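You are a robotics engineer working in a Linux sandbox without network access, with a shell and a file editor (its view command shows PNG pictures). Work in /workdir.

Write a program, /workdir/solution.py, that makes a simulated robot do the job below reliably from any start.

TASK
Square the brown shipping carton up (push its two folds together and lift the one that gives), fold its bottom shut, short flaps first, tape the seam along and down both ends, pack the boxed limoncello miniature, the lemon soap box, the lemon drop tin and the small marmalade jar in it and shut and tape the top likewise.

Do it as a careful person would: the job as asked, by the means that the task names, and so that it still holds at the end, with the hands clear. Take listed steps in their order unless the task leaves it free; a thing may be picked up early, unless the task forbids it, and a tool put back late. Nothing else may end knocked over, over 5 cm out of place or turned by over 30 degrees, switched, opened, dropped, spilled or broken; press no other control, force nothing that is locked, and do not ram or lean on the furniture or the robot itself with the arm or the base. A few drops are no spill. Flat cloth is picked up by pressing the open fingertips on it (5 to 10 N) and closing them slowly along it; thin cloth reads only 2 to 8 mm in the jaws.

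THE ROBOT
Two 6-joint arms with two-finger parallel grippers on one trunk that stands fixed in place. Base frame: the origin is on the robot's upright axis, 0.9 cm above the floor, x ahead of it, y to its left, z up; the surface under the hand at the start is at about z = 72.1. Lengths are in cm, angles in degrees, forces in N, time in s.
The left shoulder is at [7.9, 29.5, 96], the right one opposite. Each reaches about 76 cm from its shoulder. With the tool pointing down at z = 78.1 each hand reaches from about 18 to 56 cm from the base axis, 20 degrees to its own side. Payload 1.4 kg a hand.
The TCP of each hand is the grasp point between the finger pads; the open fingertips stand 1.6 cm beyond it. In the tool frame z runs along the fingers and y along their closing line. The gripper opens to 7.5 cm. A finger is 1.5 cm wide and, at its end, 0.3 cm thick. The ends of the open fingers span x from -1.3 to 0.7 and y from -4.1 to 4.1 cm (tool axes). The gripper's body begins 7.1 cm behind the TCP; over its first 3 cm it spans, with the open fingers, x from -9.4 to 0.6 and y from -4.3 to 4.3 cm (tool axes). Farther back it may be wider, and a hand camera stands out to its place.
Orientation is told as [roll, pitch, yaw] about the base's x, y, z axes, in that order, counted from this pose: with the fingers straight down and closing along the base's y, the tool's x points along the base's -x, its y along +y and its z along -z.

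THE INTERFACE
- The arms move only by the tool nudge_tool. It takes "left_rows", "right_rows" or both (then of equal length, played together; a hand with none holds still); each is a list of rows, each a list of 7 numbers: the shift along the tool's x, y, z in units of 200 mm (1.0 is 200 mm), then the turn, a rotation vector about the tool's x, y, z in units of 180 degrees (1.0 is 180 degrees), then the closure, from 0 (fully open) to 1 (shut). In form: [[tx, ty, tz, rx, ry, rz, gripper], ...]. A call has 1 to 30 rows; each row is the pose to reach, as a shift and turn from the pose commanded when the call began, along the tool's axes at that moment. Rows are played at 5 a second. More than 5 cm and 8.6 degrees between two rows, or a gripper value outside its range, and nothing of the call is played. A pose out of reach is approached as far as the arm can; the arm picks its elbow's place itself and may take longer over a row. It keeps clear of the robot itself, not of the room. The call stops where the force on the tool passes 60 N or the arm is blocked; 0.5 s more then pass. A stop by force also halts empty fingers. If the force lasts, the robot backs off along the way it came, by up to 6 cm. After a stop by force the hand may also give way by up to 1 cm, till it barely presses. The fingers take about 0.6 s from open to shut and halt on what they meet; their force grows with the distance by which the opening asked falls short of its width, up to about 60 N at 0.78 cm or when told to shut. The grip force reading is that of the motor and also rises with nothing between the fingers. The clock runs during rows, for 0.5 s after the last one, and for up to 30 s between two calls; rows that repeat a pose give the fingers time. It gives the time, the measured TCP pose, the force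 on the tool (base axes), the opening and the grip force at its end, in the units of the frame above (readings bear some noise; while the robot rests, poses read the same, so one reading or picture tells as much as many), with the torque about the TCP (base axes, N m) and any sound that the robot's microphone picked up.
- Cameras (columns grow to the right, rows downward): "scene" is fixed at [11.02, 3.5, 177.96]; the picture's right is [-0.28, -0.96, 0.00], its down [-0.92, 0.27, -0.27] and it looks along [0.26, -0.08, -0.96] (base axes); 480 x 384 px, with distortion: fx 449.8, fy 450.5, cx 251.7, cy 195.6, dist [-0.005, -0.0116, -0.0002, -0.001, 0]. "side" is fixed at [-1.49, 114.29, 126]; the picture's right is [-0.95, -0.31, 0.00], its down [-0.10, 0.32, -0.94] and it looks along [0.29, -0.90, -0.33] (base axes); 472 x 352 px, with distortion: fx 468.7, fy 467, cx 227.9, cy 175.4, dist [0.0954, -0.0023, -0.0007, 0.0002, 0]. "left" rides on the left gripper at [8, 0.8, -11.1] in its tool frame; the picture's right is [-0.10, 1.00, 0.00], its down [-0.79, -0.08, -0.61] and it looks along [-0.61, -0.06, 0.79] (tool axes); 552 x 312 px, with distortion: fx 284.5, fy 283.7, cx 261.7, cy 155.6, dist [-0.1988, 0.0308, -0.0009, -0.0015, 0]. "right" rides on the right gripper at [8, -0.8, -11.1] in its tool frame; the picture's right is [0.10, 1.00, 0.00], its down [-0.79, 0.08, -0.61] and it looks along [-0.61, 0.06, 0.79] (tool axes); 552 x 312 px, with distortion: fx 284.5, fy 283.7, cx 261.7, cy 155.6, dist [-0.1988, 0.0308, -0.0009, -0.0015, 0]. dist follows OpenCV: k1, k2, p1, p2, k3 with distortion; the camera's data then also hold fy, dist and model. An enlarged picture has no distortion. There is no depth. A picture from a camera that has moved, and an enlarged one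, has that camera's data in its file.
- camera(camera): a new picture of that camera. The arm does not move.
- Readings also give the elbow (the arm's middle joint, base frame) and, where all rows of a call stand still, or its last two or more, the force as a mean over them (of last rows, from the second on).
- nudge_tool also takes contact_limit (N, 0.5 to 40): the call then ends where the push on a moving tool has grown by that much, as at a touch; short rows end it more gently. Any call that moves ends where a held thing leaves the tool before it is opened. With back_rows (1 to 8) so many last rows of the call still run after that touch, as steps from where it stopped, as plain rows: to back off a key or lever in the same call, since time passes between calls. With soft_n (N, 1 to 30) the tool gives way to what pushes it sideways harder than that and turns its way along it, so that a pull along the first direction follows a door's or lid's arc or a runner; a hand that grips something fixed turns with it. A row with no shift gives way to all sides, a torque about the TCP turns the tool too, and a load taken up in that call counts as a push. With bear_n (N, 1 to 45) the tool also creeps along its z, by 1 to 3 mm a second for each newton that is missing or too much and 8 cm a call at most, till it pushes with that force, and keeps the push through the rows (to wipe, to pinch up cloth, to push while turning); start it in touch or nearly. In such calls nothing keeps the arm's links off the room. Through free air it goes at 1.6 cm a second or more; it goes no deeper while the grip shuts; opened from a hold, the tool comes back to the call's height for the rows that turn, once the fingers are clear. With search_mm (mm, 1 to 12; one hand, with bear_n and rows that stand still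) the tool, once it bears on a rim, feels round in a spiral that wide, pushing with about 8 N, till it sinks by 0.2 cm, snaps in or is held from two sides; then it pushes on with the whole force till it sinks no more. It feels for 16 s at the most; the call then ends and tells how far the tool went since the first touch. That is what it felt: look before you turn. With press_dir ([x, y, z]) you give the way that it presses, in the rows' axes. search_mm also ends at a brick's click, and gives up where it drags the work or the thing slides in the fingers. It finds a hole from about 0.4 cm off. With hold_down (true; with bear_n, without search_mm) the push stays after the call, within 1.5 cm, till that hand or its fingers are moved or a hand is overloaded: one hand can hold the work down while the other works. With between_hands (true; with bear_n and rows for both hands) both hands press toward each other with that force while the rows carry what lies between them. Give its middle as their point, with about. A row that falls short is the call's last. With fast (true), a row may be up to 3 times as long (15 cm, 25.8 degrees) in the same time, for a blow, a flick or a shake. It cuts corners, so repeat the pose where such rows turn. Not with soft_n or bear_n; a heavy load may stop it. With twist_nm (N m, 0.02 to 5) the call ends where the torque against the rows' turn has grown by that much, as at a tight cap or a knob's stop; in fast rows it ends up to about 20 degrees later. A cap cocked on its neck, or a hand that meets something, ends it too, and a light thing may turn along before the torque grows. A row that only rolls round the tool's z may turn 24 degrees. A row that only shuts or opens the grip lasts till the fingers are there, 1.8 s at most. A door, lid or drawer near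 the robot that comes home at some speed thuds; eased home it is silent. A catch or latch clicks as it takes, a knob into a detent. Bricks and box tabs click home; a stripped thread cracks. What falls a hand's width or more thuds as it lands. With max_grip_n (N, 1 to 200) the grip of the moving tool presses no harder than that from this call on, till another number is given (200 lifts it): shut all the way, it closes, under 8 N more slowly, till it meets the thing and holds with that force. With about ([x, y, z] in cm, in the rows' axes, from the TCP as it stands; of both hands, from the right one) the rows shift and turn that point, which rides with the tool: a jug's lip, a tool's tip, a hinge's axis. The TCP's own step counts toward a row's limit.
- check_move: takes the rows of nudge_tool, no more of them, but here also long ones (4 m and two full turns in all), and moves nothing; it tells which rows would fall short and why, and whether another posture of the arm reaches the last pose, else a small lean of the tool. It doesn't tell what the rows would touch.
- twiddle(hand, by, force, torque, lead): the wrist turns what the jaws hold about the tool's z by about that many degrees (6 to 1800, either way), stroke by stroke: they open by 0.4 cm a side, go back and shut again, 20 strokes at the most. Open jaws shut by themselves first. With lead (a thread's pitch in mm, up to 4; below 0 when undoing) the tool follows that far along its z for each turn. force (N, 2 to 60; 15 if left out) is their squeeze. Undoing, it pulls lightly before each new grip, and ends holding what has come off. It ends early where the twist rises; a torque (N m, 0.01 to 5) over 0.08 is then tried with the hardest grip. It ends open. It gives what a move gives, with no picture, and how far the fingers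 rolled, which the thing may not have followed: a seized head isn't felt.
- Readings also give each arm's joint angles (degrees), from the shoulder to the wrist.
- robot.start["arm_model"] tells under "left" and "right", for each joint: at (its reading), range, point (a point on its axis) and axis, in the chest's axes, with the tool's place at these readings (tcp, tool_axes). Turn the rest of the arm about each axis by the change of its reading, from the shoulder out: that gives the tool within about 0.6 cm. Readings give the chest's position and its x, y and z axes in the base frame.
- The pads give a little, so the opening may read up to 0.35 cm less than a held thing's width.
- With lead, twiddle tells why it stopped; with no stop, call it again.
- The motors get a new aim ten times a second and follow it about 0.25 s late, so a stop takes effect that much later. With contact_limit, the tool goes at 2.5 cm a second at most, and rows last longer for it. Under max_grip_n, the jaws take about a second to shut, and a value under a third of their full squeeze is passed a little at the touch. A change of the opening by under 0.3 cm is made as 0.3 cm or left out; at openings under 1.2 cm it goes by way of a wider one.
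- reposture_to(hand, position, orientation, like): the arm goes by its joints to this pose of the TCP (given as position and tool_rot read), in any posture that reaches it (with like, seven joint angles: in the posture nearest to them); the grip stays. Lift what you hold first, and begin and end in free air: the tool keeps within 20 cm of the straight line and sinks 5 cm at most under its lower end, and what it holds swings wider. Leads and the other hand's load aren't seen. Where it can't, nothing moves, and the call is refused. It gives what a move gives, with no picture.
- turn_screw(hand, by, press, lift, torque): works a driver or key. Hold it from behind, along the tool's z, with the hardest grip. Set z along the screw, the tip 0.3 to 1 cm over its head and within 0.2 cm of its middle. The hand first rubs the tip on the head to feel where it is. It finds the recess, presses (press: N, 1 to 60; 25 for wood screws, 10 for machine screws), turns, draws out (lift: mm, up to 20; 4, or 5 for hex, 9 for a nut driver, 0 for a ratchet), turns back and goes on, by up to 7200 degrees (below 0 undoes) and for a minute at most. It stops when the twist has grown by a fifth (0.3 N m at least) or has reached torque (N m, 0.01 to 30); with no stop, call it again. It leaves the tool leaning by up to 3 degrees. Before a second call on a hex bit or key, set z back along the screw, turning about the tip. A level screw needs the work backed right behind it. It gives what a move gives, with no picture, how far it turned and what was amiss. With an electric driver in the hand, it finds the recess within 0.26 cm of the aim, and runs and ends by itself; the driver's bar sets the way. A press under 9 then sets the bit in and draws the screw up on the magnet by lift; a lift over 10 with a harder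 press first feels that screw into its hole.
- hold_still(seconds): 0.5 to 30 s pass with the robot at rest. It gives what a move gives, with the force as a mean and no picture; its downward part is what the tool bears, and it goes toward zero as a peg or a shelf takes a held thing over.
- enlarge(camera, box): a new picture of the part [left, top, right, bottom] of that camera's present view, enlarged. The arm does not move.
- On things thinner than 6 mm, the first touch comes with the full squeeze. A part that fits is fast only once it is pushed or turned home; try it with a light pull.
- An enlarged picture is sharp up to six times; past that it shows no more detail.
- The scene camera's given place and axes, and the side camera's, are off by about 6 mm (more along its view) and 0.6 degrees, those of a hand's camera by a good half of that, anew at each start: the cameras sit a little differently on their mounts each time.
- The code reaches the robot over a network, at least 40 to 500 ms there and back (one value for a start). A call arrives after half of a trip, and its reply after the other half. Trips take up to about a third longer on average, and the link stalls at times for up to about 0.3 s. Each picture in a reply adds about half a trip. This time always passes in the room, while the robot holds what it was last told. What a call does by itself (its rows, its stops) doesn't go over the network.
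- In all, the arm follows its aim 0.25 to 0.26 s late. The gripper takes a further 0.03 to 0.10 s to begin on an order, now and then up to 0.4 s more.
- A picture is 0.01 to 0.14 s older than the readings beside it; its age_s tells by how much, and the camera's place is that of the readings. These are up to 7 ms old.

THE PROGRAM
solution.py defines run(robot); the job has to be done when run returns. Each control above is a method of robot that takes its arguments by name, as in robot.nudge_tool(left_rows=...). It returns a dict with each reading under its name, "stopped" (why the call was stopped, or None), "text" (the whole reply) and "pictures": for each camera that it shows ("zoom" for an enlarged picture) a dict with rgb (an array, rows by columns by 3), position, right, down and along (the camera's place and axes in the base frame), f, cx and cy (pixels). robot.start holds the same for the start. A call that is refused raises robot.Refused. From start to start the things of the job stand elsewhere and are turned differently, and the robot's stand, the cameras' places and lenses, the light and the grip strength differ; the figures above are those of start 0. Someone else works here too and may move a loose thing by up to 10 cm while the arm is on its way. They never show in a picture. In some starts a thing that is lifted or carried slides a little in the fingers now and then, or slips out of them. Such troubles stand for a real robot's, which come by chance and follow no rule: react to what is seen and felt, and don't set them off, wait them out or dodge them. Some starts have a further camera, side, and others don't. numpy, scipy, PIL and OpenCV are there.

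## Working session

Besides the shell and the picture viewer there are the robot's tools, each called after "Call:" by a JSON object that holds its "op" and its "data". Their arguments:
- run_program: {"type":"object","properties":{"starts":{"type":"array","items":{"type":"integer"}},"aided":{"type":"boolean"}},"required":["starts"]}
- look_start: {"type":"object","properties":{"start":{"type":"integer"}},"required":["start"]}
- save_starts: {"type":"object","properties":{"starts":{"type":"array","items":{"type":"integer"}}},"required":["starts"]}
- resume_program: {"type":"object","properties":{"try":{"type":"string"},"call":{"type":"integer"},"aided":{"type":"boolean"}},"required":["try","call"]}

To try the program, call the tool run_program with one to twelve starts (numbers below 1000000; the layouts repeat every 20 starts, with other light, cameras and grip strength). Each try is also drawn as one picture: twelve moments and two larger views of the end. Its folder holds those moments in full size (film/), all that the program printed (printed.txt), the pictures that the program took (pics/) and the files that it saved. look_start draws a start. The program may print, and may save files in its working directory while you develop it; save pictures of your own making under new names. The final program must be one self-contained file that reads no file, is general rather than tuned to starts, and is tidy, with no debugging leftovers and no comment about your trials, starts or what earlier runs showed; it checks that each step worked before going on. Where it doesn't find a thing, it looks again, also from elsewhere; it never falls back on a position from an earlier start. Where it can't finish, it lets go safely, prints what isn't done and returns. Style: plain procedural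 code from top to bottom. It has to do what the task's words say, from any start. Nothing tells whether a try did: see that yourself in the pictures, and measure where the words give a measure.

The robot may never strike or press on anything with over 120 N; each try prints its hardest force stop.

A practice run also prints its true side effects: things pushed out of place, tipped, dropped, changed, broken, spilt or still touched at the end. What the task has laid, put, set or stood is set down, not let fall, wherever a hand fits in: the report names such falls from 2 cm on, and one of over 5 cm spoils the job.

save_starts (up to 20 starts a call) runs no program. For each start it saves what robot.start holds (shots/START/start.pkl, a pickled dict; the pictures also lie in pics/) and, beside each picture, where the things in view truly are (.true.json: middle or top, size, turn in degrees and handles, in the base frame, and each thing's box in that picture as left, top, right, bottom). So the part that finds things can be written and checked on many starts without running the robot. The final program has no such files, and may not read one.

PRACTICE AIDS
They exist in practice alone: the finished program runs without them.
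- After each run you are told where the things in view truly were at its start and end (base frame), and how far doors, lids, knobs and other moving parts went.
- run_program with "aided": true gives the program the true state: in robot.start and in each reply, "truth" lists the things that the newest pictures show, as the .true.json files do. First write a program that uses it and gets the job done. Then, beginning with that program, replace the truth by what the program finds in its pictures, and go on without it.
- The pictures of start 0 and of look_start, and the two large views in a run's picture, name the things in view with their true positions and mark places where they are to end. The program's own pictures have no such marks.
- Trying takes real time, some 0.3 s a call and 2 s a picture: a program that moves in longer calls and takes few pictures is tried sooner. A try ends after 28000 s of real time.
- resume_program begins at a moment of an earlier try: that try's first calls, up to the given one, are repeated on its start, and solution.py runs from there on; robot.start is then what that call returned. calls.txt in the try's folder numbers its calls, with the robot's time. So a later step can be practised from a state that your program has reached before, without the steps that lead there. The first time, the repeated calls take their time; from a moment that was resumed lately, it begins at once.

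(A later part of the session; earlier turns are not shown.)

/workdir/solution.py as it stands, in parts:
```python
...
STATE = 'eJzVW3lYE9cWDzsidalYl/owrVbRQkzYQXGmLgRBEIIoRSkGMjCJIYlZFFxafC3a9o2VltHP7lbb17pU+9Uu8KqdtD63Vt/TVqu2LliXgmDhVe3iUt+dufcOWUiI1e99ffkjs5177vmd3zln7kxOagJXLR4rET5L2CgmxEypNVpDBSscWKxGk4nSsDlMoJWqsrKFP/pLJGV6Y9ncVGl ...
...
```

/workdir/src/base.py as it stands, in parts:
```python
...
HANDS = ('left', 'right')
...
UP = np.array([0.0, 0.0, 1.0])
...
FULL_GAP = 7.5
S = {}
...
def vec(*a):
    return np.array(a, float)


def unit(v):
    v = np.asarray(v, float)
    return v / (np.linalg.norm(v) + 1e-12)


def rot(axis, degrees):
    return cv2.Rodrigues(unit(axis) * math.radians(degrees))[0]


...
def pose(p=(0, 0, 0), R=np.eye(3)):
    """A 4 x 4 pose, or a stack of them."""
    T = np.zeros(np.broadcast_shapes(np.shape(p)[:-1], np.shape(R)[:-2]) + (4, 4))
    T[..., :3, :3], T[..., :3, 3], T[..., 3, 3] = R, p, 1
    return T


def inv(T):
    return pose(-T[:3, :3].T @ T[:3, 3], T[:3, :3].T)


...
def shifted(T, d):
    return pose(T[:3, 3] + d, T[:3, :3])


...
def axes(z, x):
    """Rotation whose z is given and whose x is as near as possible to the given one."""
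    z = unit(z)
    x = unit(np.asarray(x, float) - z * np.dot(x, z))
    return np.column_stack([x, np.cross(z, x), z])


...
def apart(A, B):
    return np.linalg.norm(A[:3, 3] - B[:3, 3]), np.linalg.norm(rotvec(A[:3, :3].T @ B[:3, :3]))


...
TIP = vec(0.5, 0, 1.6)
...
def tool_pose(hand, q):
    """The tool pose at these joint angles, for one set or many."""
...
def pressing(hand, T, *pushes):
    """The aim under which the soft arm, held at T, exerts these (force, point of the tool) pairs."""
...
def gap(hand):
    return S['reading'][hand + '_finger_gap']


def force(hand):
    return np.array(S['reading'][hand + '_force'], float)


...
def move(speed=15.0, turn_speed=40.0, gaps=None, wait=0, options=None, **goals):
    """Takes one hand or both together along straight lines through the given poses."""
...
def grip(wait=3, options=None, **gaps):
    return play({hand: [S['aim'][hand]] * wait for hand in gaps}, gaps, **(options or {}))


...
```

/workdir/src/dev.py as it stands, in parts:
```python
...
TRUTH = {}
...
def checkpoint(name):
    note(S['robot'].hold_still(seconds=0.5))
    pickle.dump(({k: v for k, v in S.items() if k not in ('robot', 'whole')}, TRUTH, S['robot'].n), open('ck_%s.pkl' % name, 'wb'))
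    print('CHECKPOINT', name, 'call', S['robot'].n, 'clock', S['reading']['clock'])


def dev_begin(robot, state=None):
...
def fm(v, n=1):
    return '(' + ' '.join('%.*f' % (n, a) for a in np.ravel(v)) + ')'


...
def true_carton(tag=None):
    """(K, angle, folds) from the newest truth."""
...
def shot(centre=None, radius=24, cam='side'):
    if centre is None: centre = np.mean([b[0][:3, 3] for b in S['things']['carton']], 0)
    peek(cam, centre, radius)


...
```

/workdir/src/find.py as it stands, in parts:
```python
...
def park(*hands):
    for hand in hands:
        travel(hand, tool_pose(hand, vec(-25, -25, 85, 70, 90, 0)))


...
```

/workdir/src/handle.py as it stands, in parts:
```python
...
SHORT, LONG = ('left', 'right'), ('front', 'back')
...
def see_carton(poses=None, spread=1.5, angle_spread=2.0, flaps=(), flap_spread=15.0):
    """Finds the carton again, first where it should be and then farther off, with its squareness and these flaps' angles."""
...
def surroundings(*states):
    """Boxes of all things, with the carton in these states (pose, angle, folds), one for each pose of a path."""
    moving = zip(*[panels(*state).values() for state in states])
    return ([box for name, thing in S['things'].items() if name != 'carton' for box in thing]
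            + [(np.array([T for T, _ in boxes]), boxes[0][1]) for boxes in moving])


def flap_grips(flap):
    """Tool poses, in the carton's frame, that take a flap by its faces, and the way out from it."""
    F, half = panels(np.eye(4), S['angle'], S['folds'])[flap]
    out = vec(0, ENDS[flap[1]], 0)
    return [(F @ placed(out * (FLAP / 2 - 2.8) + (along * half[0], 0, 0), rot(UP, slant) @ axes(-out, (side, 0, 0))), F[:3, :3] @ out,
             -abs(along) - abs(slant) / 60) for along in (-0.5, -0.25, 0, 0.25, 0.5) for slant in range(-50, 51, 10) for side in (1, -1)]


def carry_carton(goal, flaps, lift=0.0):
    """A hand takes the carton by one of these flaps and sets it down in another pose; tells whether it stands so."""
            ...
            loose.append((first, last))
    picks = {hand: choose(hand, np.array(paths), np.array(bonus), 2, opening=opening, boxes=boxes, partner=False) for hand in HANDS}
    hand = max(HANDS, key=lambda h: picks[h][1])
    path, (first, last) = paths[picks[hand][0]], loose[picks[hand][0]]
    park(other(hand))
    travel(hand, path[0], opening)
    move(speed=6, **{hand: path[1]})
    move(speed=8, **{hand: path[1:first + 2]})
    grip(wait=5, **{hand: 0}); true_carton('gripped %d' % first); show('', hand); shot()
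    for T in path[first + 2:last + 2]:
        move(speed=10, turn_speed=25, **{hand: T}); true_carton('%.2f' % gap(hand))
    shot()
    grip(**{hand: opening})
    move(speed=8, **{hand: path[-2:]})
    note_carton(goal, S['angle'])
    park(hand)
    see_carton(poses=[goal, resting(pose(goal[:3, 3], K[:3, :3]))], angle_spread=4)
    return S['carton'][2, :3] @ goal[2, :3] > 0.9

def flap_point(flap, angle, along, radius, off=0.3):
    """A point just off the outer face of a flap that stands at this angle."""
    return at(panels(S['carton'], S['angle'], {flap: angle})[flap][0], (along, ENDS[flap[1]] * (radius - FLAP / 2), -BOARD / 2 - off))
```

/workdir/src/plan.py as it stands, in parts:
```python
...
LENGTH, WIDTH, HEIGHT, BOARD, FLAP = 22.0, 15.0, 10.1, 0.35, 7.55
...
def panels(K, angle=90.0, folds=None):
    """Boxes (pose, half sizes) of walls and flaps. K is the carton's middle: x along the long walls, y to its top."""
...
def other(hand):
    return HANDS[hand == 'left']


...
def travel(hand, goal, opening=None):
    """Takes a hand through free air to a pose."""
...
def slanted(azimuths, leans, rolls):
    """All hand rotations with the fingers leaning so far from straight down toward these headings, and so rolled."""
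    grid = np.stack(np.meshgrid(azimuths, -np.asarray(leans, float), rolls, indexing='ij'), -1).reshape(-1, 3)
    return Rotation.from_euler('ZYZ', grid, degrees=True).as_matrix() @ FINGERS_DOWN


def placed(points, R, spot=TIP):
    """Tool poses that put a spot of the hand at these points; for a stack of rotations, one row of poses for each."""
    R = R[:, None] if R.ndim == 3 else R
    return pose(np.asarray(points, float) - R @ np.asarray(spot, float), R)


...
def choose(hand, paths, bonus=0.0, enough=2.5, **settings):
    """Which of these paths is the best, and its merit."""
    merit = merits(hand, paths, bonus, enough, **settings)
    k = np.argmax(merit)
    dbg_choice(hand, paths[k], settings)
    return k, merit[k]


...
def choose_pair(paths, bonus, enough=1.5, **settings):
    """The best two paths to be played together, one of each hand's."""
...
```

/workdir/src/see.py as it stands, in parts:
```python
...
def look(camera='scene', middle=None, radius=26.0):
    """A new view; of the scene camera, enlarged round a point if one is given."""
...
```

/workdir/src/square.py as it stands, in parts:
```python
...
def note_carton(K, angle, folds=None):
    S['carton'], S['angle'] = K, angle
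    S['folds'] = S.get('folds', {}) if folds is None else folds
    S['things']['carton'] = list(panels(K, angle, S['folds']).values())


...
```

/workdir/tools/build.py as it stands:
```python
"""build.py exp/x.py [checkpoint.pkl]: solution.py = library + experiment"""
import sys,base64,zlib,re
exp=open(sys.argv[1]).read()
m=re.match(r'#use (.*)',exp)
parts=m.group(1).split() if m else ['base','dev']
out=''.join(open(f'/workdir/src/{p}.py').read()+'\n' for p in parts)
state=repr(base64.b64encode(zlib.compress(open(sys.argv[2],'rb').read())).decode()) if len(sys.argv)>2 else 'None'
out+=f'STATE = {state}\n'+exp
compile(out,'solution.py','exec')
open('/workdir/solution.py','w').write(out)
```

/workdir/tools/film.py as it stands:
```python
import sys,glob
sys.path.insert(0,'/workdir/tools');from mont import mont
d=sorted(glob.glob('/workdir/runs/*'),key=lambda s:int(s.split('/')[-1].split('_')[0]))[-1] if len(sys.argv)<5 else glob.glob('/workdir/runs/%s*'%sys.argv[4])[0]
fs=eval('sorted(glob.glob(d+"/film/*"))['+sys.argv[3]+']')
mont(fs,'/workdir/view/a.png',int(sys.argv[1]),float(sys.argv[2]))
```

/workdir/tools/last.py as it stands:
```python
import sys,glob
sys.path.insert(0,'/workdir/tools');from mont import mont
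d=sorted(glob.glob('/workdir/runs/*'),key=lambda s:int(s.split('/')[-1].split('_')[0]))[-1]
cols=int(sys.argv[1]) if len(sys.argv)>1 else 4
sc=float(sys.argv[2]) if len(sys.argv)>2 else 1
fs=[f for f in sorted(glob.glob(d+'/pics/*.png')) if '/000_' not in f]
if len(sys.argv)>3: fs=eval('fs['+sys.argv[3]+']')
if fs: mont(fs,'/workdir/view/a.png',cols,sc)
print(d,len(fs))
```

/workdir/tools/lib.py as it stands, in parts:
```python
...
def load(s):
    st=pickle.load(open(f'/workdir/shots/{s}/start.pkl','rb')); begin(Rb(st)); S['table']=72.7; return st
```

```bash
cd /workdir; cat >> src/dev.py <<'E'


def fl():
    return ' '.join('%s%s=%.0f' % (k.split()[1][0], k.split()[2][0], t['now']) for k, t in sorted(TRUTH.items()) if k.endswith('flap') and abs(t['now']) > 2 and t['call'] >= S['robot'].n - 1)
E
cat > exp/e15.py <<'E'
#use base plan see find square handle dev
def run(robot):
    robot=dev_begin(robot,STATE); S['whole']=look()
    carry_carton(pose((40,-10,0),S['carton'][:3,:3]),[('back','bottom'),('front','bottom')],1.5)
    checkpoint('moved')
    flaps={'left':('left','bottom'),'right':('right','bottom')}
    angles=[-20,0,30,60,90,115,140]; r=5.8
    boxes=surroundings(*[(S['carton'],S['angle'],{f:max(a,0) for f in flaps.values()}) for a in angles])
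    turns=slanted(range(0,360,15),range(0,51,10),range(0,360,20))
    paths={h:placed([flap_point(flaps[h],a,0,r) for a in angles],turns) for h in HANDS}
    pair=choose_pair(paths,{h:-turns[:,2,2] for h in HANDS},opening=0.1,touching=True,boxes=boxes)
    R={h:pair[h][0,:3,:3] for h in HANDS}
    for h in HANDS: travel(h,pair[h][0],0.1)
    def aim(h,a,F):
        p=flap_point(flaps[h],a,0,r); return pressing(h,placed(p,R[h]),(F*unit(flap_point(flaps[h],a+1,0,r)-p),TIP))
    def to(A,F): move(speed=6,wait=2,**{h:[aim(h,a,F*(a>=0)) for a in A] for h in HANDS})
    last=-20
    for a in (40,90,120,140,160):
        to(range(last,a+1,10),4.5); true_carton(str(a)); print(fm(force('left'),0),fm(force('right'),0),end=' ')
        if a>=140: shot()
        last=max(-20,a-90); to(range(a,last-1,-10),0); print('free',fl())
    shot(); look('scene',S['carton'][:3,3])
    note_carton(S['carton'],S['angle'],true_carton()[2]); S['R']=R
    checkpoint('short')
E
sed -i "s/; true_carton('%.2f' % gap(hand))//; s/; true_carton('gripped %d' % first); show('', hand); shot()//; /^    shot()$/d" src/handle.py
python tools/build.py exp/e15.py runs/037_start15/ck_stood.pkl && time python tools/dry.py 15 v | tail -20
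```

```text
   choose l free 2.8 room 32 z (-0.01 -0.77 -0.64) q (47 15 93 30 58 -31)
   choose r free 3.0 room 15 z (0.00 0.50 -0.87) q (31 3 98 62 65 -55)
   seen (40.0 -10.0 83.9) az -90 (86.9) share 1.00 wide 0.0
CHECKPOINT moved call 166 clock 0.0
   choose l free 0.6 room 11 z (-0.00 -0.50 -0.87) q (29 34 100 30 64 103)
   choose r free 1.6 room 32 z (0.24 0.24 -0.94) q (22 16 114 31 82 -42)
(0 -0 -1) (0 -0 0) free 
(0 -0 -1) (0 -0 0) free 
(0 -0 -1) (0 -0 0) free 
(0 -0 -1) (0 -0 0) free 
(0 -0 -1) (0 -0 0) free 
CHECKPOINT short call 183 clock 0.0
dry ok
real	0m2.585s
user	0m2.364s
sys	0m0.299s
```

Call:
{"op": "resume_program", "data": {"try": "037_start15", "call": 146, "aided": true}}

```text
start 15: the program ran to its end; ended at 462 s after 37 calls; force stops 0; side effects: order carton back bottom is still touched; order carton front bottom is still touched; picture: runs/039_start15/film.png
truly, at the start (base frame, cm): brown shipping carton middle [49.6, -11.7, 72.2], turned -96.0 degrees; boxed limoncello miniature middle [62.2, 21.3, 74.7], turned 172.0 degrees; brown shipping carton inside top [45.1, -11.2, 79.9], turned -96.0 degrees; lemon soap box middle [63.9, 29.9, 74.3], turned 172.0 degrees; lemon drop tin middle [64.5, 9.8, 74.2], turned 169.0 degrees; small marmalade jar middle [55.7, 11.5, 74.8], turned 169.0 degrees; brown shipping carton front bottom flap middle [40.7, -10.8, 72.2], turned to 0.0 degrees (shut 90.0, open 0.0); brown shipping carton back bottom flap middle [39.2, -25.7, 73.1], turned to 0.0 degrees (shut 90.0, open 0.0); brown shipping carton left bottom flap middle [41.5, -7.3, 72.8], turned to 0.0 degrees (shut 90.0, open 0.0); brown shipping carton back wall middle [48.0, -26.6, 73.1], turned to 178.0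 degrees (shut 90.0, open 0.0); brown shipping carton left wall middle [49.9, -8.2, 72.8], turned to 2.0 degrees (shut 90.0, open 0.0); terracotta tile middle [45.8, 64.3, 72.5], turned -88.0 degrees; brown shipping carton front top flap middle [58.4, -12.6, 72.2], turned to 0.0 degrees (shut 90.0, open 0.0); brown shipping carton left top flap middle [58.4, -9.1, 72.8], turned to 0.0 degrees (shut 90.0, open 0.0); brown shipping carton back top flap middle [56.9, -27.5, 73.1], turned to 0.0 degrees (shut 90.0, open 0.0); folded blue t-shirt middle [65.2, 64.1, 77.2], turned -87.0 degrees
truly, at the end (base frame, cm): brown shipping carton middle [31.6, -14.7, 84.7], turned 1.0 degrees; boxed limoncello miniature middle [62.2, 21.3, 74.7], turned 172.0 degrees; brown shipping carton inside top [31.5, -7.0, 89.1], turned 1.0 degrees; lemon soap box middle [63.9, 29.9, 74.3], turned 172.0 degrees; lemon drop tin middle [64.5, 9.8, 74.2], turned 169.0 degrees; small marmalade jar middle [55.7, 11.5, 74.8], turned 169.0 degrees; brown shipping carton back bottom flap middle [43.8, -5.8, 93.5], turned to 1.7 degrees (shut 90.0, open 0.0); brown shipping carton front bottom flap middle [31.6, -14.6, 93.5], turned to 1.7 degrees (shut 90.0, open 0.0); brown shipping carton back wall middle [43.8, -5.6, 84.7], turned to 145.7 degrees (shut 90.0, open 0.0); brown shipping carton right bottom flap middle [48.9, -10.2, 93.2], turned to -1.2 degrees (shut 90.0, open 0.0); brown shipping carton right wall middle [48.8, -10.1, 84.7], turned to 34.3 degrees (shut 90.0, open 0.0); brown shipping carton left bottom flap middle [26.5, -10.1, 93.2], turned to -1.2 degrees (shut 90.0, open 0.0); brown shipping carton left wall middle [26.6, -10.2, 84.7], turned to 34.3 degrees (shut 90.0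, open 0.0); brown shipping carton back top flap middle [43.8, -5.7, 75.8], turned to 1.0 degrees (shut 90.0, open 0.0); brown shipping carton front top flap middle [31.6, -14.7, 75.8], turned to -0.8 degrees (shut 90.0, open 0.0); brown shipping carton right top flap middle [48.8, -10.2, 76.2], turned to -0.1 degrees (shut 90.0, open 0.0)
truly, parts that move: brown shipping carton front bottom flap turns from 90 (shut) to 0 (open) degrees: 0 at the start, -2.1 to 4.4 on the way, 1.7 at the end; brown shipping carton back bottom flap turns from 90 (shut) to 0 (open) degrees: 0 at the start, -2.5 to 4.1 on the way, 1.7 at the end; brown shipping carton left bottom flap turns from 90 (shut) to 0 (open) degrees: 0 at the start, -2.6 to 4 on the way, -1.2 at the end; brown shipping carton back wall turns from 90 (shut) to 0 (open) degrees: 178 at the start, 93.2 to 178 on the way, 145.7 at the end; brown shipping carton left wall turns from 90 (shut) to 0 (open) degrees: 2 at the start, 2 to 86.8 on the way, 34.3 at the end; brown shipping carton front top flap turns from 90 (shut) to 0 (open) degrees: 0 at the start, -1 to 1.3 on the way, -0.8 at the end; brown shipping carton left top flap turns from 90 (shut) to 0 (open) degrees: 0 at the start, 0 to 0 on the way, 0 at the end; brown shipping carton back top flap turns from 90 (shut) to 0 (open) degrees: 0 at the start, -0.6 to 1 on the way, 1 at the end
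   choose l free 2.8 room 32 z (-0.01 -0.77 -0.64) q (47 15 93 30 58 -31)
   choose r free 3.0 room 15 z (0.00 0.50 -0.87) q (31 3 98 62 65 -55)
   seen (39.7 -10.4 83.9) az -91 (85.3) share 0.60 wide 0.4
CHECKPOINT moved call 166 clock 406.2
   choose l free 1.0 room 38 z (-0.00 -0.64 -0.77) q (37 31 97 25 59 -45)
   choose r free 1.8 room 16 z (0.00 0.50 -0.87) q (13 20 109 44 61 -76)
[169] 40 carton (39.8 -10.7 84.7) e az -48 z 0.00 fz -1.00 nz -0.00 ang 32.1  rb=5 fb=-2 bb=-2 lb=4
(-2 3 2) (1 -2 2) free 
[171] 90 carton (39.6 -10.0 84.7) e az -44 z -0.00 fz -1.00 nz -0.00 ang 12.8  rb=2 lb=2
(1 1 3) (1 -3 2) free 
[173] 120 carton (37.5 -9.9 84.7) e az -1 z -0.00 fz -1.00 nz 0.00 ang 24.2  rb=-2 fb=4 bb=4 lb=-3
(1 0 6) (0 -0 7) free 
[175] 140 carton (37.4 -9.6 84.7) e az -2 z -0.00 fz -1.00 nz 0.00 ang 31.0  rb=-1 fb=2 bb=2 lb=-1
(-0 1 1) (1 0 1) free 
[178] 160 carton (40.5 -9.8 84.7) e az -7 z -0.00 fz -1.00 nz -0.00 ang 45.7  fb=2 bb=2 lb=-1
(-1 -2 0) (0 -0 0)    [180] heard: thud
free 
CHECKPOINT short call 183 clock 461.7
```

```bash
cd /workdir; python tools/film.py 4 0.75 '3:7'; python -c "
import pickle,numpy as np
for n,r,aim in pickle.load(open('runs/039_start15/log.pkl','rb')):
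    if 166<=n<=170: print(n,r['clock'],r['left_position'],aim['left'][:3,3].round(1),r['right_position'],aim['right'][:3,3].round(1),[ (t['name'][22:28],t['centre'],t['now']) for t in r.get('truth',[]) if t['name'].endswith('left bottom flap') or t['name'].endswith('right bottom flap')])
"
```

```text
166 406.2 [29.71, 40.06, 119.58] [ 28.3  40.4 118.6] [28.18, -40.38, 118.49] [ 28.3 -40.4 118.6] [('right ', [39.5, -21.8, 93.2], 1.5)]
167 411.8 [40.43, 2.46, 97.01] [40.1  3.8 95.5] [28.18, -40.38, 118.49] [ 28.3 -40.4 118.6] [('left b', [39.9, 0.5, 93.2], 0.6), ('right ', [39.5, -21.8, 93.2], 1.5)]
168 416.1 [40.45, 2.45, 96.88] [40.1  3.8 95.5] [39.13, -24.88, 96.21] [ 39.3 -24.4  95.6] [('left b', [39.9, 0.5, 93.2], 0.6), ('right ', [39.5, -21.8, 93.2], 1.5)]
169 419.3 [39.1, -4.64, 97.18] [38.9 -3.1 94.5] [40.15, -18.05, 96.1] [ 39.9 -17.2  94.8] [('right ', [47.2, -18.7, 93.1], 4.6), ('left b', [32.4, -2.6, 93.1], 4.0)]
170 422.3 [40.3, 2.04, 96.15] [40.1  3.8 95.5] [39.22, -24.59, 95.83] [ 39.3 -24.4  95.6] [('left b', [33.0, -1.5, 93.1], 1.5), ('right ', [46.0, -19.4, 93.1], 1.5)]
```

View /workdir/view/a.png

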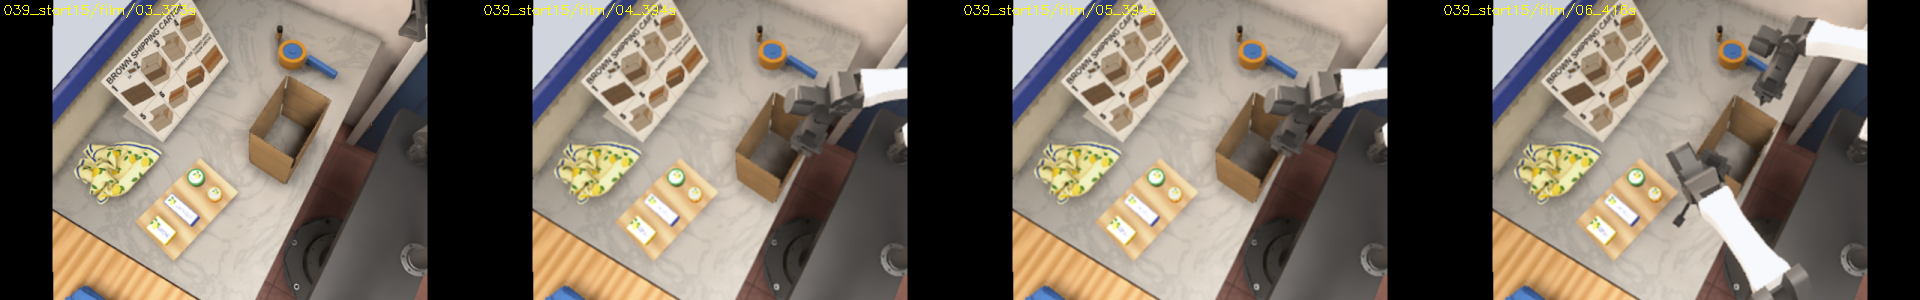

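```bash
cd /workdir; python - <<'E'
s=open('src/handle.py').read()
s+='''

def best_hand(paths, bonus=0.0, enough=2.0, hands=HANDS, **settings):
    """The hand that can best follow one of these paths, and that path's number; the other hand is parked."""
    picks = {hand: choose(hand, np.array(paths), bonus, enough, partner=False, **settings) for hand in hands}
    hand = max(hands, key=lambda h: picks[h][1])
    park(other(hand))
    return hand, picks[hand][0]


def with_flap(flap, angle):
    return S['carton'], S['angle'], {**S['folds'], flap: angle}


def bend(flap, angle):
    """A hand takes a flap by its faces and turns it about its crease."""
    K, opening, now = S['carton'], 3.5, S['folds'].get(flap, 0.0)
    rest = SET * angle
    angles = [now, *np.linspace(now, angle, 5), rest, rest]
    turns = [panels(*with_flap(flap, a))[flap][0] @ inv(panels(*with_flap(flap, now))[flap][0]) @ K for a in angles]
    grips = flap_grips(flap)
    paths = [[T @ shifted(G, 4.5 * out * (k in (0, 7))) for k, T in enumerate(turns)] for G, out, _ in grips]
    hand, k = best_hand(paths, np.array([g[2] for g in grips]) / 3, opening=opening, boxes=surroundings(*[with_flap(flap, a) for a in angles]))
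    path = paths[k]
    travel(hand, path[0], opening)
    move(speed=6, **{hand: path[1]})
    grip(wait=5, **{hand: 0})
    move(speed=6, turn_speed=25, wait=2, **{hand: path[2:6]}); true_carton('bent %.2f' % gap(hand)); shot()
    move(speed=6, turn_speed=25, **{hand: path[6]})
    grip(**{hand: opening})
    move(speed=8, **{hand: path[7]}); true_carton('free')
    note_carton(*with_flap(flap, rest))


SET = 0.52


def crease(flap, angle=150):
    """The open jaws go down over a bent flap and its wall and press the two together."""
    now, radius = S['folds'][flap], 5.0
    angles = [now - 15, now, 60, 90, 110, 130]
    inward = panels(S['carton'], S['angle'])[flap[0]][0][:3, 2]
    paths, spots, bonus = [], [], []
    for side in (1, -1):
        for along in (-4.5, -3, -1.5, 0, 1.5, 3, 4.5):
            for tilt in range(-30, 31, 5):
                for lean in (-10, 0, 10):
                    R = axes(-UP, np.cross(UP, side * inward)) @ rot((1, 0, 0), lean) @ rot((0, 1, 0), tilt)
                    spots.append((side, along))
                    paths.append(placed([flap_point(flap, a, along, np.interp(a, (40, 90), (6.3, radius))) for a in angles], R, TIP + (0, side * 3.9, 0)))
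                    bonus.append(-abs(tilt) / 100 - abs(lean) / 40)
    hand, k = best_hand(paths, np.array(bonus), opening=FULL_GAP, touching=True, boxes=surroundings(*[with_flap(flap, max(a, now)) for a in angles]))
    path, (side, along) = list(paths[k]), spots[k]
    travel(hand, path[0], FULL_GAP)
    for T, a in zip(path[1:], angles[1:]):
        push = unit(flap_point(flap, a + 1, 0, 5) - flap_point(flap, a, 0, 5))
        move(speed=4, **{hand: pressing(hand, T, (4.5 * (a > now) * push[2] * UP, TIP))})
        if a in (60, 90, 130): true_carton(str(a))
    shot()
    inner = flap_point(flap, angle, along, radius)
    opening = radius * math.sin(math.radians(angle)) + BOARD
    move(speed=3, gaps={hand: opening}, wait=4, **{hand: placed(inner, path[0][:3, :3], TIP + (0, side * (opening / 2 + 0.15), 0))}); true_carton('pinched %.2f' % gap(hand)); shot()
    move(speed=3, gaps={hand: FULL_GAP}, **{hand: path[-1]})
    move(speed=8, **{hand: shifted(path[-1], 10 * UP)}); true_carton('free')
    note_carton(*with_flap(flap, 85))
'''
open('src/handle.py','w').write(s)
s=open('src/find.py').read()
s=s.replace('''        travel(hand, tool_pose(hand, vec(-25, -25, 85, 70, 90, 0)))''','''        T = tool_pose(hand, vec(-25, -25, 85, 70, 90, 0))
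        if apart(T, S['aim'][hand])[0] > 3:
            travel(hand, T)''')
open('src/find.py','w').write(s)
E
cat > exp/e16.py <<'E'
#use base plan see find square handle dev
def run(robot):
    robot=dev_begin(robot,STATE); S['whole']=look()
    for w in SHORT:
        bend((w,'bottom'),60)
    park(*HANDS); see_carton(flaps=[(w,'bottom') for w in SHORT]); checkpoint('bent')
    for w in SHORT:
        crease((w,'bottom'))
        park(*HANDS); see_carton(flaps=[(w,'bottom') for w in SHORT])
    checkpoint('short')
E
python tools/build.py exp/e16.py runs/037_start15/ck_stood.pkl && time python tools/dry.py 15 v | tail -20
```

```text
   choose l free -1.3 room -32 z (0.67 0.36 -0.66) q (62 58 38 84 139 -133)
   choose r free -0.2 room 17 z (0.53 0.42 -0.74) q (17 15 97 28 76 35)
   choose l free -1.4 room -31 z (0.74 -0.38 -0.55) q (64 48 69 13 120 -119)
   choose r free 0.4 room 20 z (0.47 -0.48 -0.74) q (28 19 88 58 130 18)
   seen (45.0 -15.5 83.9) az -90 (86.9 31.2 31.2) share 1.00 wide 0.0
CHECKPOINT bent call 166 clock 0.0
   choose l free 2.4 room 21 z (0.33 -0.18 -0.93) q (41 44 71 44 94 38)
   choose r free 2.0 room 13 z (0.18 0.16 -0.97) q (31 35 81 50 87 35)
   seen (45.0 -15.5 83.9) az -90 (86.9 85.0 31.2) share 1.00 wide 0.0
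   choose l free -0.2 room -58 z (0.50 -0.03 -0.87) q (69 79 14 73 117 -118)
   choose r free 2.0 room 14 z (0.09 -0.01 -1.00) q (5 26 97 53 91 9)
   seen (45.0 -15.5 83.9) az -90 (86.9 85.0 85.0) share 1.00 wide 0.0
CHECKPOINT short call 193 clock 0.0
dry ok
real	0m4.890s
user	0m4.448s
sys	0m0.227s
```

Call:
{"op": "resume_program", "data": {"try": "037_start15", "call": 146, "aided": true}}

```text
start 15: the program ran to its end; ended at 472 s after 47 calls; force stops 0; side effects: none; picture: runs/040_start15/film.png
truly, at the start (base frame, cm): brown shipping carton middle [49.6, -11.7, 72.2], turned -96.0 degrees; boxed limoncello miniature middle [62.2, 21.3, 74.7], turned 172.0 degrees; brown shipping carton inside top [45.1, -11.2, 79.9], turned -96.0 degrees; lemon soap box middle [63.9, 29.9, 74.3], turned 172.0 degrees; lemon drop tin middle [64.5, 9.8, 74.2], turned 169.0 degrees; small marmalade jar middle [55.7, 11.5, 74.8], turned 169.0 degrees; brown shipping carton front bottom flap middle [40.7, -10.8, 72.2], turned to 0.0 degrees (shut 90.0, open 0.0); brown shipping carton back bottom flap middle [39.2, -25.7, 73.1], turned to 0.0 degrees (shut 90.0, open 0.0); brown shipping carton left bottom flap middle [41.5, -7.3, 72.8], turned to 0.0 degrees (shut 90.0, open 0.0); brown shipping carton back wall middle [48.0, -26.6, 73.1], turned to 178.0 degrees (shut 90.0, open 0.0); brown shipping carton left wall middle [49.9, -8.2, 72.8], turned to 2.0 degrees (shut 90.0, open 0.0); terracotta tile middle [45.8, 64.3, 72.5], turned -88.0 degrees; brown shipping carton front top flap middle [58.4, -12.6, 72.2], turned to 0.0 degrees (shut 90.0, open 0.0); brown shipping carton left top flap middle [58.4, -9.1, 72.8], turned to 0.0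 degrees (shut 90.0, open 0.0); brown shipping carton back top flap middle [56.9, -27.5, 73.1], turned to 0.0 degrees (shut 90.0, open 0.0); folded blue t-shirt middle [65.2, 64.1, 77.2], turned -87.0 degrees
truly, at the end (base frame, cm): brown shipping carton middle [38.7, -8.8, 84.7], turned -96.0 degrees; boxed limoncello miniature middle [62.2, 21.3, 74.7], turned 172.0 degrees; brown shipping carton inside top [46.4, -9.5, 89.1], turned -96.0 degrees; lemon soap box middle [63.9, 29.9, 74.3], turned 172.0 degrees; lemon drop tin middle [64.5, 9.8, 74.2], turned 169.0 degrees; small marmalade jar middle [55.7, 11.5, 74.8], turned 169.0 degrees; brown shipping carton right bottom flap middle [45.4, -19.2, 92.7], turned to 29.5 degrees (shut 90.0, open 0.0); brown shipping carton front bottom flap middle [38.6, -8.7, 93.5], turned to -1.4 degrees (shut 90.0, open 0.0); brown shipping carton right wall middle [45.2, -21.0, 84.7], turned to 87.2 degrees (shut 90.0, open 0.0)
truly, parts that move: brown shipping carton front bottom flap turns from 90 (shut) to 0 (open) degrees: 0 at the start, -1.4 to 0.6 on the way, -1.4 at the end; brown shipping carton back bottom flap turns from 90 (shut) to 0 (open) degrees: 0 at the start, -2 to 0.5 on the way, -1.4 at the end; brown shipping carton left bottom flap turns from 90 (shut) to 0 (open) degrees: 0 at the start, -0.1 to 141.3 on the way, 77.9 at the end; brown shipping carton back wall turns from 90 (shut) to 0 (open) degrees: 178 at the start, 92.4 to 178 on the way, 92.8 at the end; brown shipping carton left wall turns from 90 (shut) to 0 (open) degrees: 2 at the start, 2 to 87.6 on the way, 87.2 at the end; brown shipping carton front top flap turns from 90 (shut) to 0 (open) degrees: 0 at the start, -2.9 to 1.3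 on the way, -0.2 at the end; brown shipping carton left top flap turns from 90 (shut) to 0 (open) degrees: 0 at the start, 0 to 0 on the way, 0 at the end; brown shipping carton back top flap turns from 90 (shut) to 0 (open) degrees: 0 at the start, 0 to 0.3 on the way, 0.3 at the end
   choose l free -1.3 room -32 z (0.67 0.36 -0.66) q (62 58 38 84 139 -133)
   choose r free -0.2 room 17 z (0.53 0.42 -0.74) q (17 15 97 28 76 35)
[151] bent 0.27 carton (46.3 -15.9 85.9) e az -92 z -0.08 fz -1.00 nz 0.05 ang 87.6  rb=1 lb=54 ft=-3
[155] free carton (45.3 -16.0 84.7) e az -89 z -0.00 fz -1.00 nz 0.00 ang 85.8  rb=1 lb=27
   choose l free -1.4 room -31 z (0.74 -0.38 -0.55) q (64 48 69 13 120 -119)
   choose r free 0.4 room 20 z (0.47 -0.48 -0.74) q (28 19 88 58 130 18)
[159] bent 0.26 carton (45.5 -16.2 84.7) e az -90 z 0.00 fz -1.00 nz 0.00 ang 86.0  rb=59 bb=-2 lb=27
[163] free carton (45.3 -16.3 84.7) e az -90 z 0.00 fz -1.00 nz 0.00 ang 85.8  rb=30 bb=-2 lb=27
   seen (45.5 -16.0 83.9) az -90 (86.7 29.6 29.8) share 0.62 wide 0.0
CHECKPOINT bent call 166 clock 414.6
   choose l free 2.4 room 18 z (0.33 -0.18 -0.93) q (41 45 68 45 95 39)
   choose r free 2.0 room 13 z (0.18 0.16 -0.97) q (30 35 81 50 87 34)
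[169] 60 carton (45.4 -16.5 84.7) e az -89 z 0.00 fz -1.00 nz 0.00 ang 86.0  rb=30 fb=-1 bb=-2 lb=53
[170] 90 carton (45.2 -16.3 84.7) e az -90 z 0.00 fz -1.00 nz 0.00 ang 87.4  rb=30 fb=-1 bb=-2 lb=88
[172] 130 carton (45.3 -16.2 84.7) e az -90 z 0.00 fz -1.00 nz -0.00 ang 87.4  rb=30 fb=-1 bb=-2 lb=120
   [174] stopped in row 4 (right hand): the held thing left the tool; the commanded pose is now the measured one
[174] pinched 2.79 carton (45.4 -16.0 84.7) e az -92 z 0.00 fz -1.00 nz 0.00 ang 87.2  rb=30 fb=-1 bb=-1 lb=141
[177] free carton (45.2 -15.7 84.7) e az -91 z 0.00 fz -1.00 nz 0.00 ang 87.4  rb=30 fb=-1 bb=-1 lb=78
   seen (45.4 -15.8 83.9) az -92 (88.4 82.2 31.4) share 0.59 wide 1.0
   choose l free -0.0 room -60 z (0.50 -0.03 -0.87) q (69 80 14 73 117 -117)
   choose r free 2.0 room 14 z (0.09 -0.01 -1.00) q (5 26 97 53 91 8)
[182] 60 carton (45.6 -13.9 84.7) e az -93 z 0.00 fz -1.00 nz -0.00 ang 87.2  rb=37 fb=-1 bb=-1 lb=78
[183] 90 carton (46.1 -11.7 84.7) e az -95 z 0.00 fz -1.00 nz -0.00 ang 87.2  rb=30 fb=-1 bb=-1 lb=78
[185] 130 carton (46.2 -11.0 84.7) e az -96 z 0.00 fz -1.00 nz 0.00 ang 87.2  rb=30 fb=-1 bb=-1 lb=78
[187] pinched 2.81 carton (46.2 -11.0 84.7) e az -96 z 0.00 fz -1.00 nz 0.00 ang 87.2  rb=30 fb=-1 bb=-1 lb=78
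[190] free carton (46.3 -9.9 84.7) e az -96 z 0.00 fz -1.00 nz 0.00 ang 87.2  rb=30 fb=-1 bb=-1 lb=78
   seen (46.5 -9.8 83.9) az -96 (88.6 80.6 88.9) share 0.61 wide 0.2
CHECKPOINT short call 193 clock 471.6
```

```bash
cd /workdir; python tools/last.py 4 0.9 '3:7'
```

```text
/workdir/runs/040_start15 4
```

View /workdir/view/a.png

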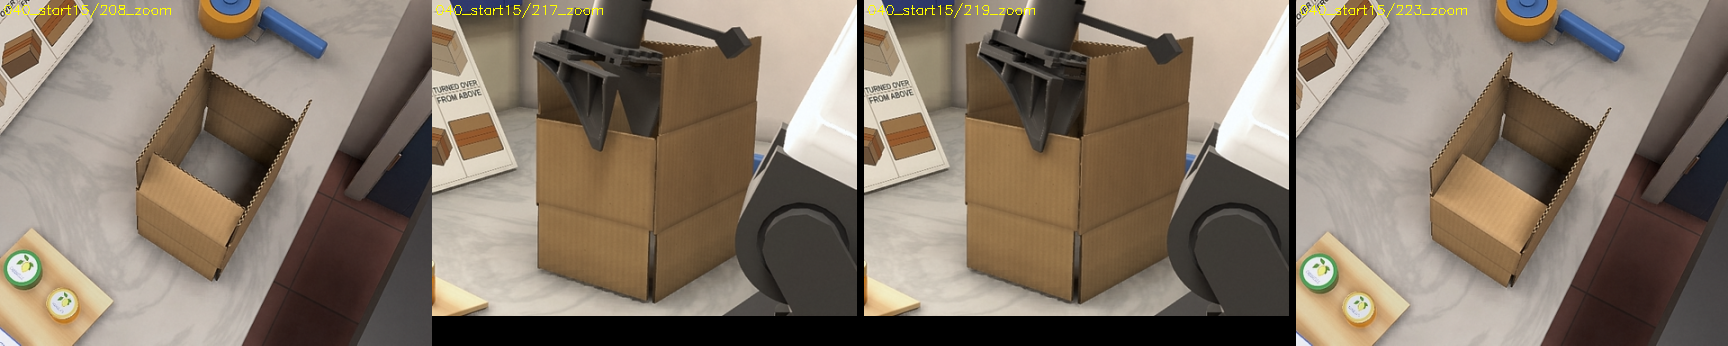

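```bash
cd /workdir; python - <<'E'
s=open('src/handle.py').read()
a=s.index('def crease')
s=s[:a]+'''def fold_pair(walls, end, angle, push):
    """The closed fingers of both hands push two opposite flaps in together, so that the carton stays where it is."""
    radius = 5.6
    order = sorted(walls, key=lambda wall: -panels(S['carton'])[wall][0][1, 3])
    flaps = {hand: (wall, end) for hand, wall in zip(HANDS, order)}
    now = min(S['folds'].get(flap, 0.0) for flap in flaps.values())
    angles = [now - 22, *np.linspace(now, angle, 6)]
    boxes = surroundings(*[(S['carton'], S['angle'], {**S['folds'], **{flap: max(a, now) for flap in flaps.values()}}) for a in angles])
    turns = slanted(range(0, 360, 15), (0, 8, 15, 22, 30, 40, 50), range(0, 360, 15))
    paths = {hand: placed([flap_point(flaps[hand], a, 0, radius) for a in angles], turns) for hand in HANDS}
    paths = choose_pair(paths, {hand: -3 * turns[:, 2, 2] for hand in HANDS}, opening=0.1, touching=True, boxes=boxes)

    def aims(steps, force):
        return {hand: [pressing(hand, placed(flap_point(flap, a, 0, radius), paths[hand][0, :3, :3]),
                                (force * (a >= now) * panels(*with_flap(flap, a))[flap][0][:3, 2], TIP)) for a in steps] for hand, flap in flaps.items()}

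    for hand in HANDS:
        travel(hand, paths[hand][0], 0.1)
    for part in np.array_split(np.linspace(now - 15, angle, 16), 4):
        move(speed=5, wait=1, **aims(part, push)); true_carton('%.0f' % part[-1])
    shot()
    move(speed=8, **aims(np.linspace(angle, SET * angle - 25, 8), 0)); true_carton('free')
    note_carton(S['carton'], S['angle'], {**S['folds'], **{flap: SET * angle for flap in flaps.values()}})
    park(*HANDS)
'''
open('src/handle.py','w').write(s)
E
cat > exp/e17.py <<'E'
#use base plan see find square handle dev
def run(robot):
    robot=dev_begin(robot,STATE); S['whole']=look()
    fold_pair(SHORT,'bottom',155,5); see_carton(flaps=[(w,'bottom') for w in SHORT]); checkpoint('short')
    fold_pair(LONG,'bottom',92,7); see_carton(flaps=[(w,'bottom') for w in LONG]); checkpoint('long')
E
python tools/build.py exp/e17.py runs/040_start15/ck_bent.pkl && time python tools/dry.py 15 v | tail -20
```

```text
   choose l free 0.7 room 38 z (0.32 -0.56 -0.77) q (37 41 86 15 75 27)
   choose r free 2.1 room 17 z (0.10 0.10 -0.99) q (13 29 97 47 86 -77)
   seen (45.5 -16.0 83.9) az -90 (86.7 80.6 80.6) share 1.00 wide 0.0
CHECKPOINT short call 179 clock 0.0
   choose l free 0.0 room 9 z (0.54 -0.54 -0.64) q (44 42 82 6 89 74)
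   choose r free 1.6 room 13 z (-0.07 0.25 -0.97) q (8 34 80 67 75 68)
   seen (45.5 -16.0 83.9) az -90 (86.7 47.8 47.8) share 1.00 wide 0.0
CHECKPOINT long call 191 clock 0.0
dry ok
real	0m3.703s
user	0m3.376s
sys	0m0.427s
```

Call:
{"op": "resume_program", "data": {"try": "040_start15", "call": 166, "aided": true}}

```text
start 15: the program ran to its end; ended at 495 s after 25 calls; force stops 0; side effects: none; picture: runs/041_start15/film.png
truly, at the start (base frame, cm): brown shipping carton middle [49.6, -11.7, 72.2], turned -96.0 degrees; boxed limoncello miniature middle [62.2, 21.3, 74.7], turned 172.0 degrees; brown shipping carton inside top [45.1, -11.2, 79.9], turned -96.0 degrees; lemon soap box middle [63.9, 29.9, 74.3], turned 172.0 degrees; lemon drop tin middle [64.5, 9.8, 74.2], turned 169.0 degrees; small marmalade jar middle [55.7, 11.5, 74.8], turned 169.0 degrees; brown shipping carton front bottom flap middle [40.7, -10.8, 72.2], turned to 0.0 degrees (shut 90.0, open 0.0); brown shipping carton back bottom flap middle [39.2, -25.7, 73.1], turned to 0.0 degrees (shut 90.0, open 0.0); brown shipping carton left bottom flap middle [41.5, -7.3, 72.8], turned to 0.0 degrees (shut 90.0, open 0.0); brown shipping carton back wall middle [48.0, -26.6, 73.1], turned to 178.0 degrees (shut 90.0, open 0.0); brown shipping carton left wall middle [49.9, -8.2, 72.8], turned to 2.0 degrees (shut 90.0, open 0.0); terracotta tile middle [45.8, 64.3, 72.5], turned -88.0 degrees; brown shipping carton front top flap middle [58.4, -12.6, 72.2], turned to 0.0 degrees (shut 90.0, open 0.0); brown shipping carton left top flap middle [58.4, -9.1, 72.8], turned to 0.0 degrees (shut 90.0, open 0.0); brown shipping carton back top flap middle [56.9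, -27.5, 73.1], turned to 0.0 degrees (shut 90.0, open 0.0); folded blue t-shirt middle [65.2, 64.1, 77.2], turned -87.0 degrees
truly, at the end (base frame, cm): brown shipping carton middle [40.1, -16.6, 84.7], turned -66.0 degrees; boxed limoncello miniature middle [62.2, 21.3, 74.7], turned 172.0 degrees; brown shipping carton inside top [47.0, -13.5, 89.1], turned -66.0 degrees; lemon soap box middle [63.9, 29.9, 74.3], turned 172.0 degrees; lemon drop tin middle [64.5, 9.8, 74.2], turned 169.0 degrees; small marmalade jar middle [55.7, 11.5, 74.8], turned 169.0 degrees; brown shipping carton front bottom flap middle [40.1, -16.6, 93.5], turned to 1.5 degrees (shut 90.0, open 0.0); brown shipping carton right bottom flap middle [50.3, -20.3, 89.2], turned to 91.9 degrees (shut 90.0, open 0.0)
truly, parts that move: brown shipping carton front bottom flap turns from 90 (shut) to 0 (open) degrees: 0 at the start, -1.5 to 9.9 on the way, 1.5 at the end; brown shipping carton back bottom flap turns from 90 (shut) to 0 (open) degrees: 0 at the start, -2 to 11.4 on the way, 1.4 at the end; brown shipping carton left bottom flap turns from 90 (shut) to 0 (open) degrees: 0 at the start, -0.1 to 129.4 on the way, 72.6 at the end; brown shipping carton back wall turns from 90 (shut) to 0 (open) degrees: 178 at the start, 90.2 to 178 on the way, 91.8 at the end; brown shipping carton left wall turns from 90 (shut) to 0 (open) degrees: 2 at the start, 2 to 89.8 on the way, 88.2 at the end; brown shipping carton front top flap turns from 90 (shut) to 0 (open) degrees: 0 at the start, -6.8 to 1.3 on the way, 0.8 at the end; brown shipping carton left top flap turns from 90 (shut) to 0 (open) degrees: 0 at the start, 0 to 0 on the way, 0 at the end; brown shipping carton back top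 flap turns from 90 (shut) to 0 (open) degrees: 0 at the start, 0 to 7.2 on the way, 0 at the end
   choose l free 0.7 room 38 z (0.32 -0.56 -0.77) q (37 41 86 15 75 27)
   choose r free 2.1 room 17 z (0.10 0.10 -0.99) q (13 29 97 47 86 -77)
[170] 43 carton (45.1 -16.1 84.7) e az -89 z -0.00 fz -1.00 nz -0.00 ang 85.5  rb=50 fb=-1 bb=-2 lb=46
[171] 80 carton (45.1 -16.2 84.7) e az -89 z -0.00 fz -1.00 nz -0.00 ang 87.3  rb=80 fb=-2 bb=-2 lb=82
[172] 118 carton (45.3 -16.3 84.7) e az -90 z 0.00 fz -1.00 nz 0.00 ang 87.9  rb=117 fb=-2 bb=-2 lb=129 bt=1
[173] 155 carton (45.8 -15.9 84.7) e az -89 z -0.00 fz -1.00 nz -0.00 ang 87.9  rb=166 fb=-2 bb=-2 lb=126
[175] free carton (45.4 -15.8 84.7) e az -89 z -0.00 fz -1.00 nz 0.00 ang 87.4  rb=93 fb=-2 bb=-2 lb=73
   seen (45.6 -15.6 83.9) az -89 (87.5 76.5 93.1) share 0.66 wide 0.0
CHECKPOINT short call 179 clock 453.3
   choose l free -0.4 room 11 z (0.54 -0.54 -0.64) q (43 42 83 5 88 74)
   choose r free 2.3 room 17 z (0.04 0.13 -0.99) q (12 29 85 62 83 72)
[182] 6 carton (46.2 -16.3 84.7) e az -85 z -0.00 fz -1.00 nz -0.00 ang 89.3  rb=92 fb=7 bb=11 lb=73
[183] 35 carton (46.6 -15.8 84.7) e az -77 z -0.00 fz -1.00 nz -0.00 ang 89.4  rb=92 fb=8 bb=11 lb=73
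[184] 63 carton (46.7 -15.8 84.7) e az -76 z -0.00 fz -1.00 nz 0.00 ang 89.6  rb=92 fb=9 bb=11 lb=74
[185] 92 carton (47.5 -15.5 84.6) e az -77 z 0.00 fz -1.00 nz 0.00 ang 89.8  rb=92 fb=10 bb=11 lb=74 bt=7 ft=-7
[187] free carton (46.1 -16.0 84.7) e az -81 z -0.00 fz -1.00 nz -0.00 ang 89.3  rb=92 fb=8 bb=10 lb=75
   seen (47.4 -13.4 83.9) az -65 (86.8 48.4 48.5) share 0.43 wide 1.0
CHECKPOINT long call 191 clock 494.6
```

```bash
cd /workdir; python - <<'E'
s=open('src/handle.py').read()
a=s.index('def fold_pair')
s=s[:a]+'''def fold_pair(walls, end, angle, stiffness):
    """The closed fingers of both hands push two opposite flaps in together, so that the carton stays where it is."""
    order = sorted(walls, key=lambda wall: panels(S['carton'])[wall][0][:3, 3] @ vec(0.7, -1, 0))
    flaps = {hand: (wall, end) for hand, wall in zip(HANDS, order)}
    now = min(S['folds'].get(flap, 0.0) for flap in flaps.values())
    angles = [now - 22, *np.linspace(now, angle, 6)]
    boxes = surroundings(*[(S['carton'], S['angle'], {**S['folds'], **{flap: max(a, now) for flap in flaps.values()}}) for a in angles])
    turns, alongs = slanted(range(0, 360, 15), (5, 12, 18, 24, 32, 40, 50), range(0, 360, 20)), (-3, -1.5, 0, 1.5, 3)

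    def radius(a):
        return np.interp(a, (90, 140), (5.8, 4.2))

    paths = {hand: np.concatenate([placed([flap_point(flap, a, along, radius(a)) for a in angles], turns) for along in alongs]) for hand, flap in flaps.items()}
    bonus = np.concatenate([-3 * turns[:, 2, 2] - 0.15 * abs(along) for along in alongs])
    paths = choose_pair(paths, {hand: bonus for hand in HANDS}, opening=0.1, touching=True, boxes=boxes)

    def aim(hand, a, pushing):
        flap = flaps[hand]
        T = shifted(paths[hand][1], flap_point(flap, a, 0, radius(a)) - flap_point(flap, now, 0, radius(now)))
        torque = pushing * stiffness * np.clip(a - now + 5, 0, 0.4 * a + 8)
        return pressing(hand, T, (torque / radius(a) * panels(*with_flap(flap, a))[flap][0][:3, 2], TIP))

    for hand in HANDS:
        travel(hand, paths[hand][0], 0.1)
    for part in np.array_split(np.linspace(now - 15, angle, 16), 4):
        move(speed=5, wait=1, **{hand: [aim(hand, a, True) for a in part] for hand in HANDS}); true_carton('%.0f' % part[-1])
    shot()
    move(speed=8, **{hand: [aim(hand, a, False) for a in np.linspace(angle, resting_angle(angle) - 20, 8)] for hand in HANDS})
    move(**{hand: shifted(S['aim'][hand], -5 * S['aim'][hand][:3, 2]) for hand in HANDS}); true_carton('free')
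    note_carton(S['carton'], S['angle'], {**S['folds'], **{flap: resting_angle(angle) for flap in flaps.values()}})
    park(*HANDS)
'''
s=s.replace('''SET = 0.52
''','''def resting_angle(angle):
    """How far a flap stays bent after it has been bent so far."""
    return 0.6 * angle - 5
''').replace('SET * angle','resting_angle(angle)')
open('src/handle.py','w').write(s)
E
cat > exp/e17.py <<'E'
#use base plan see find square handle dev
def run(robot):
    robot=dev_begin(robot,STATE); S['whole']=look()
    fold_pair(SHORT,'bottom',158,0.5); see_carton(flaps=[(w,'bottom') for w in SHORT]); checkpoint('short')
    fold_pair(LONG,'bottom',92,0.9); see_carton(flaps=[(w,'bottom') for w in LONG]); checkpoint('long')
E
python tools/build.py exp/e17.py runs/040_start15/ck_bent.pkl && time python tools/dry.py 15 v | tail -20
```

```text
   choose l free 1.4 room 12 z (0.11 -0.39 -0.91) q (33 45 76 41 74 100)
   choose r free 1.8 room 22 z (0.18 0.10 -0.98) q (11 26 98 44 86 -58)
   seen (45.5 -16.0 83.9) az -90 (86.7 89.8 89.8) share 1.00 wide 0.0
CHECKPOINT short call 180 clock 0.0
   choose l free 1.9 room 26 z (0.45 -0.45 -0.77) q (58 40 82 19 98 -90)
   choose r free 2.1 room 11 z (0.15 0.27 -0.95) q (6 27 92 50 75 87)
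   seen (45.5 -16.0 83.9) az -90 (86.7 50.2 50.2) share 1.00 wide 0.0
CHECKPOINT long call 193 clock 0.0
dry ok
real	0m9.593s
user	0m9.134s
sys	0m0.544s
```

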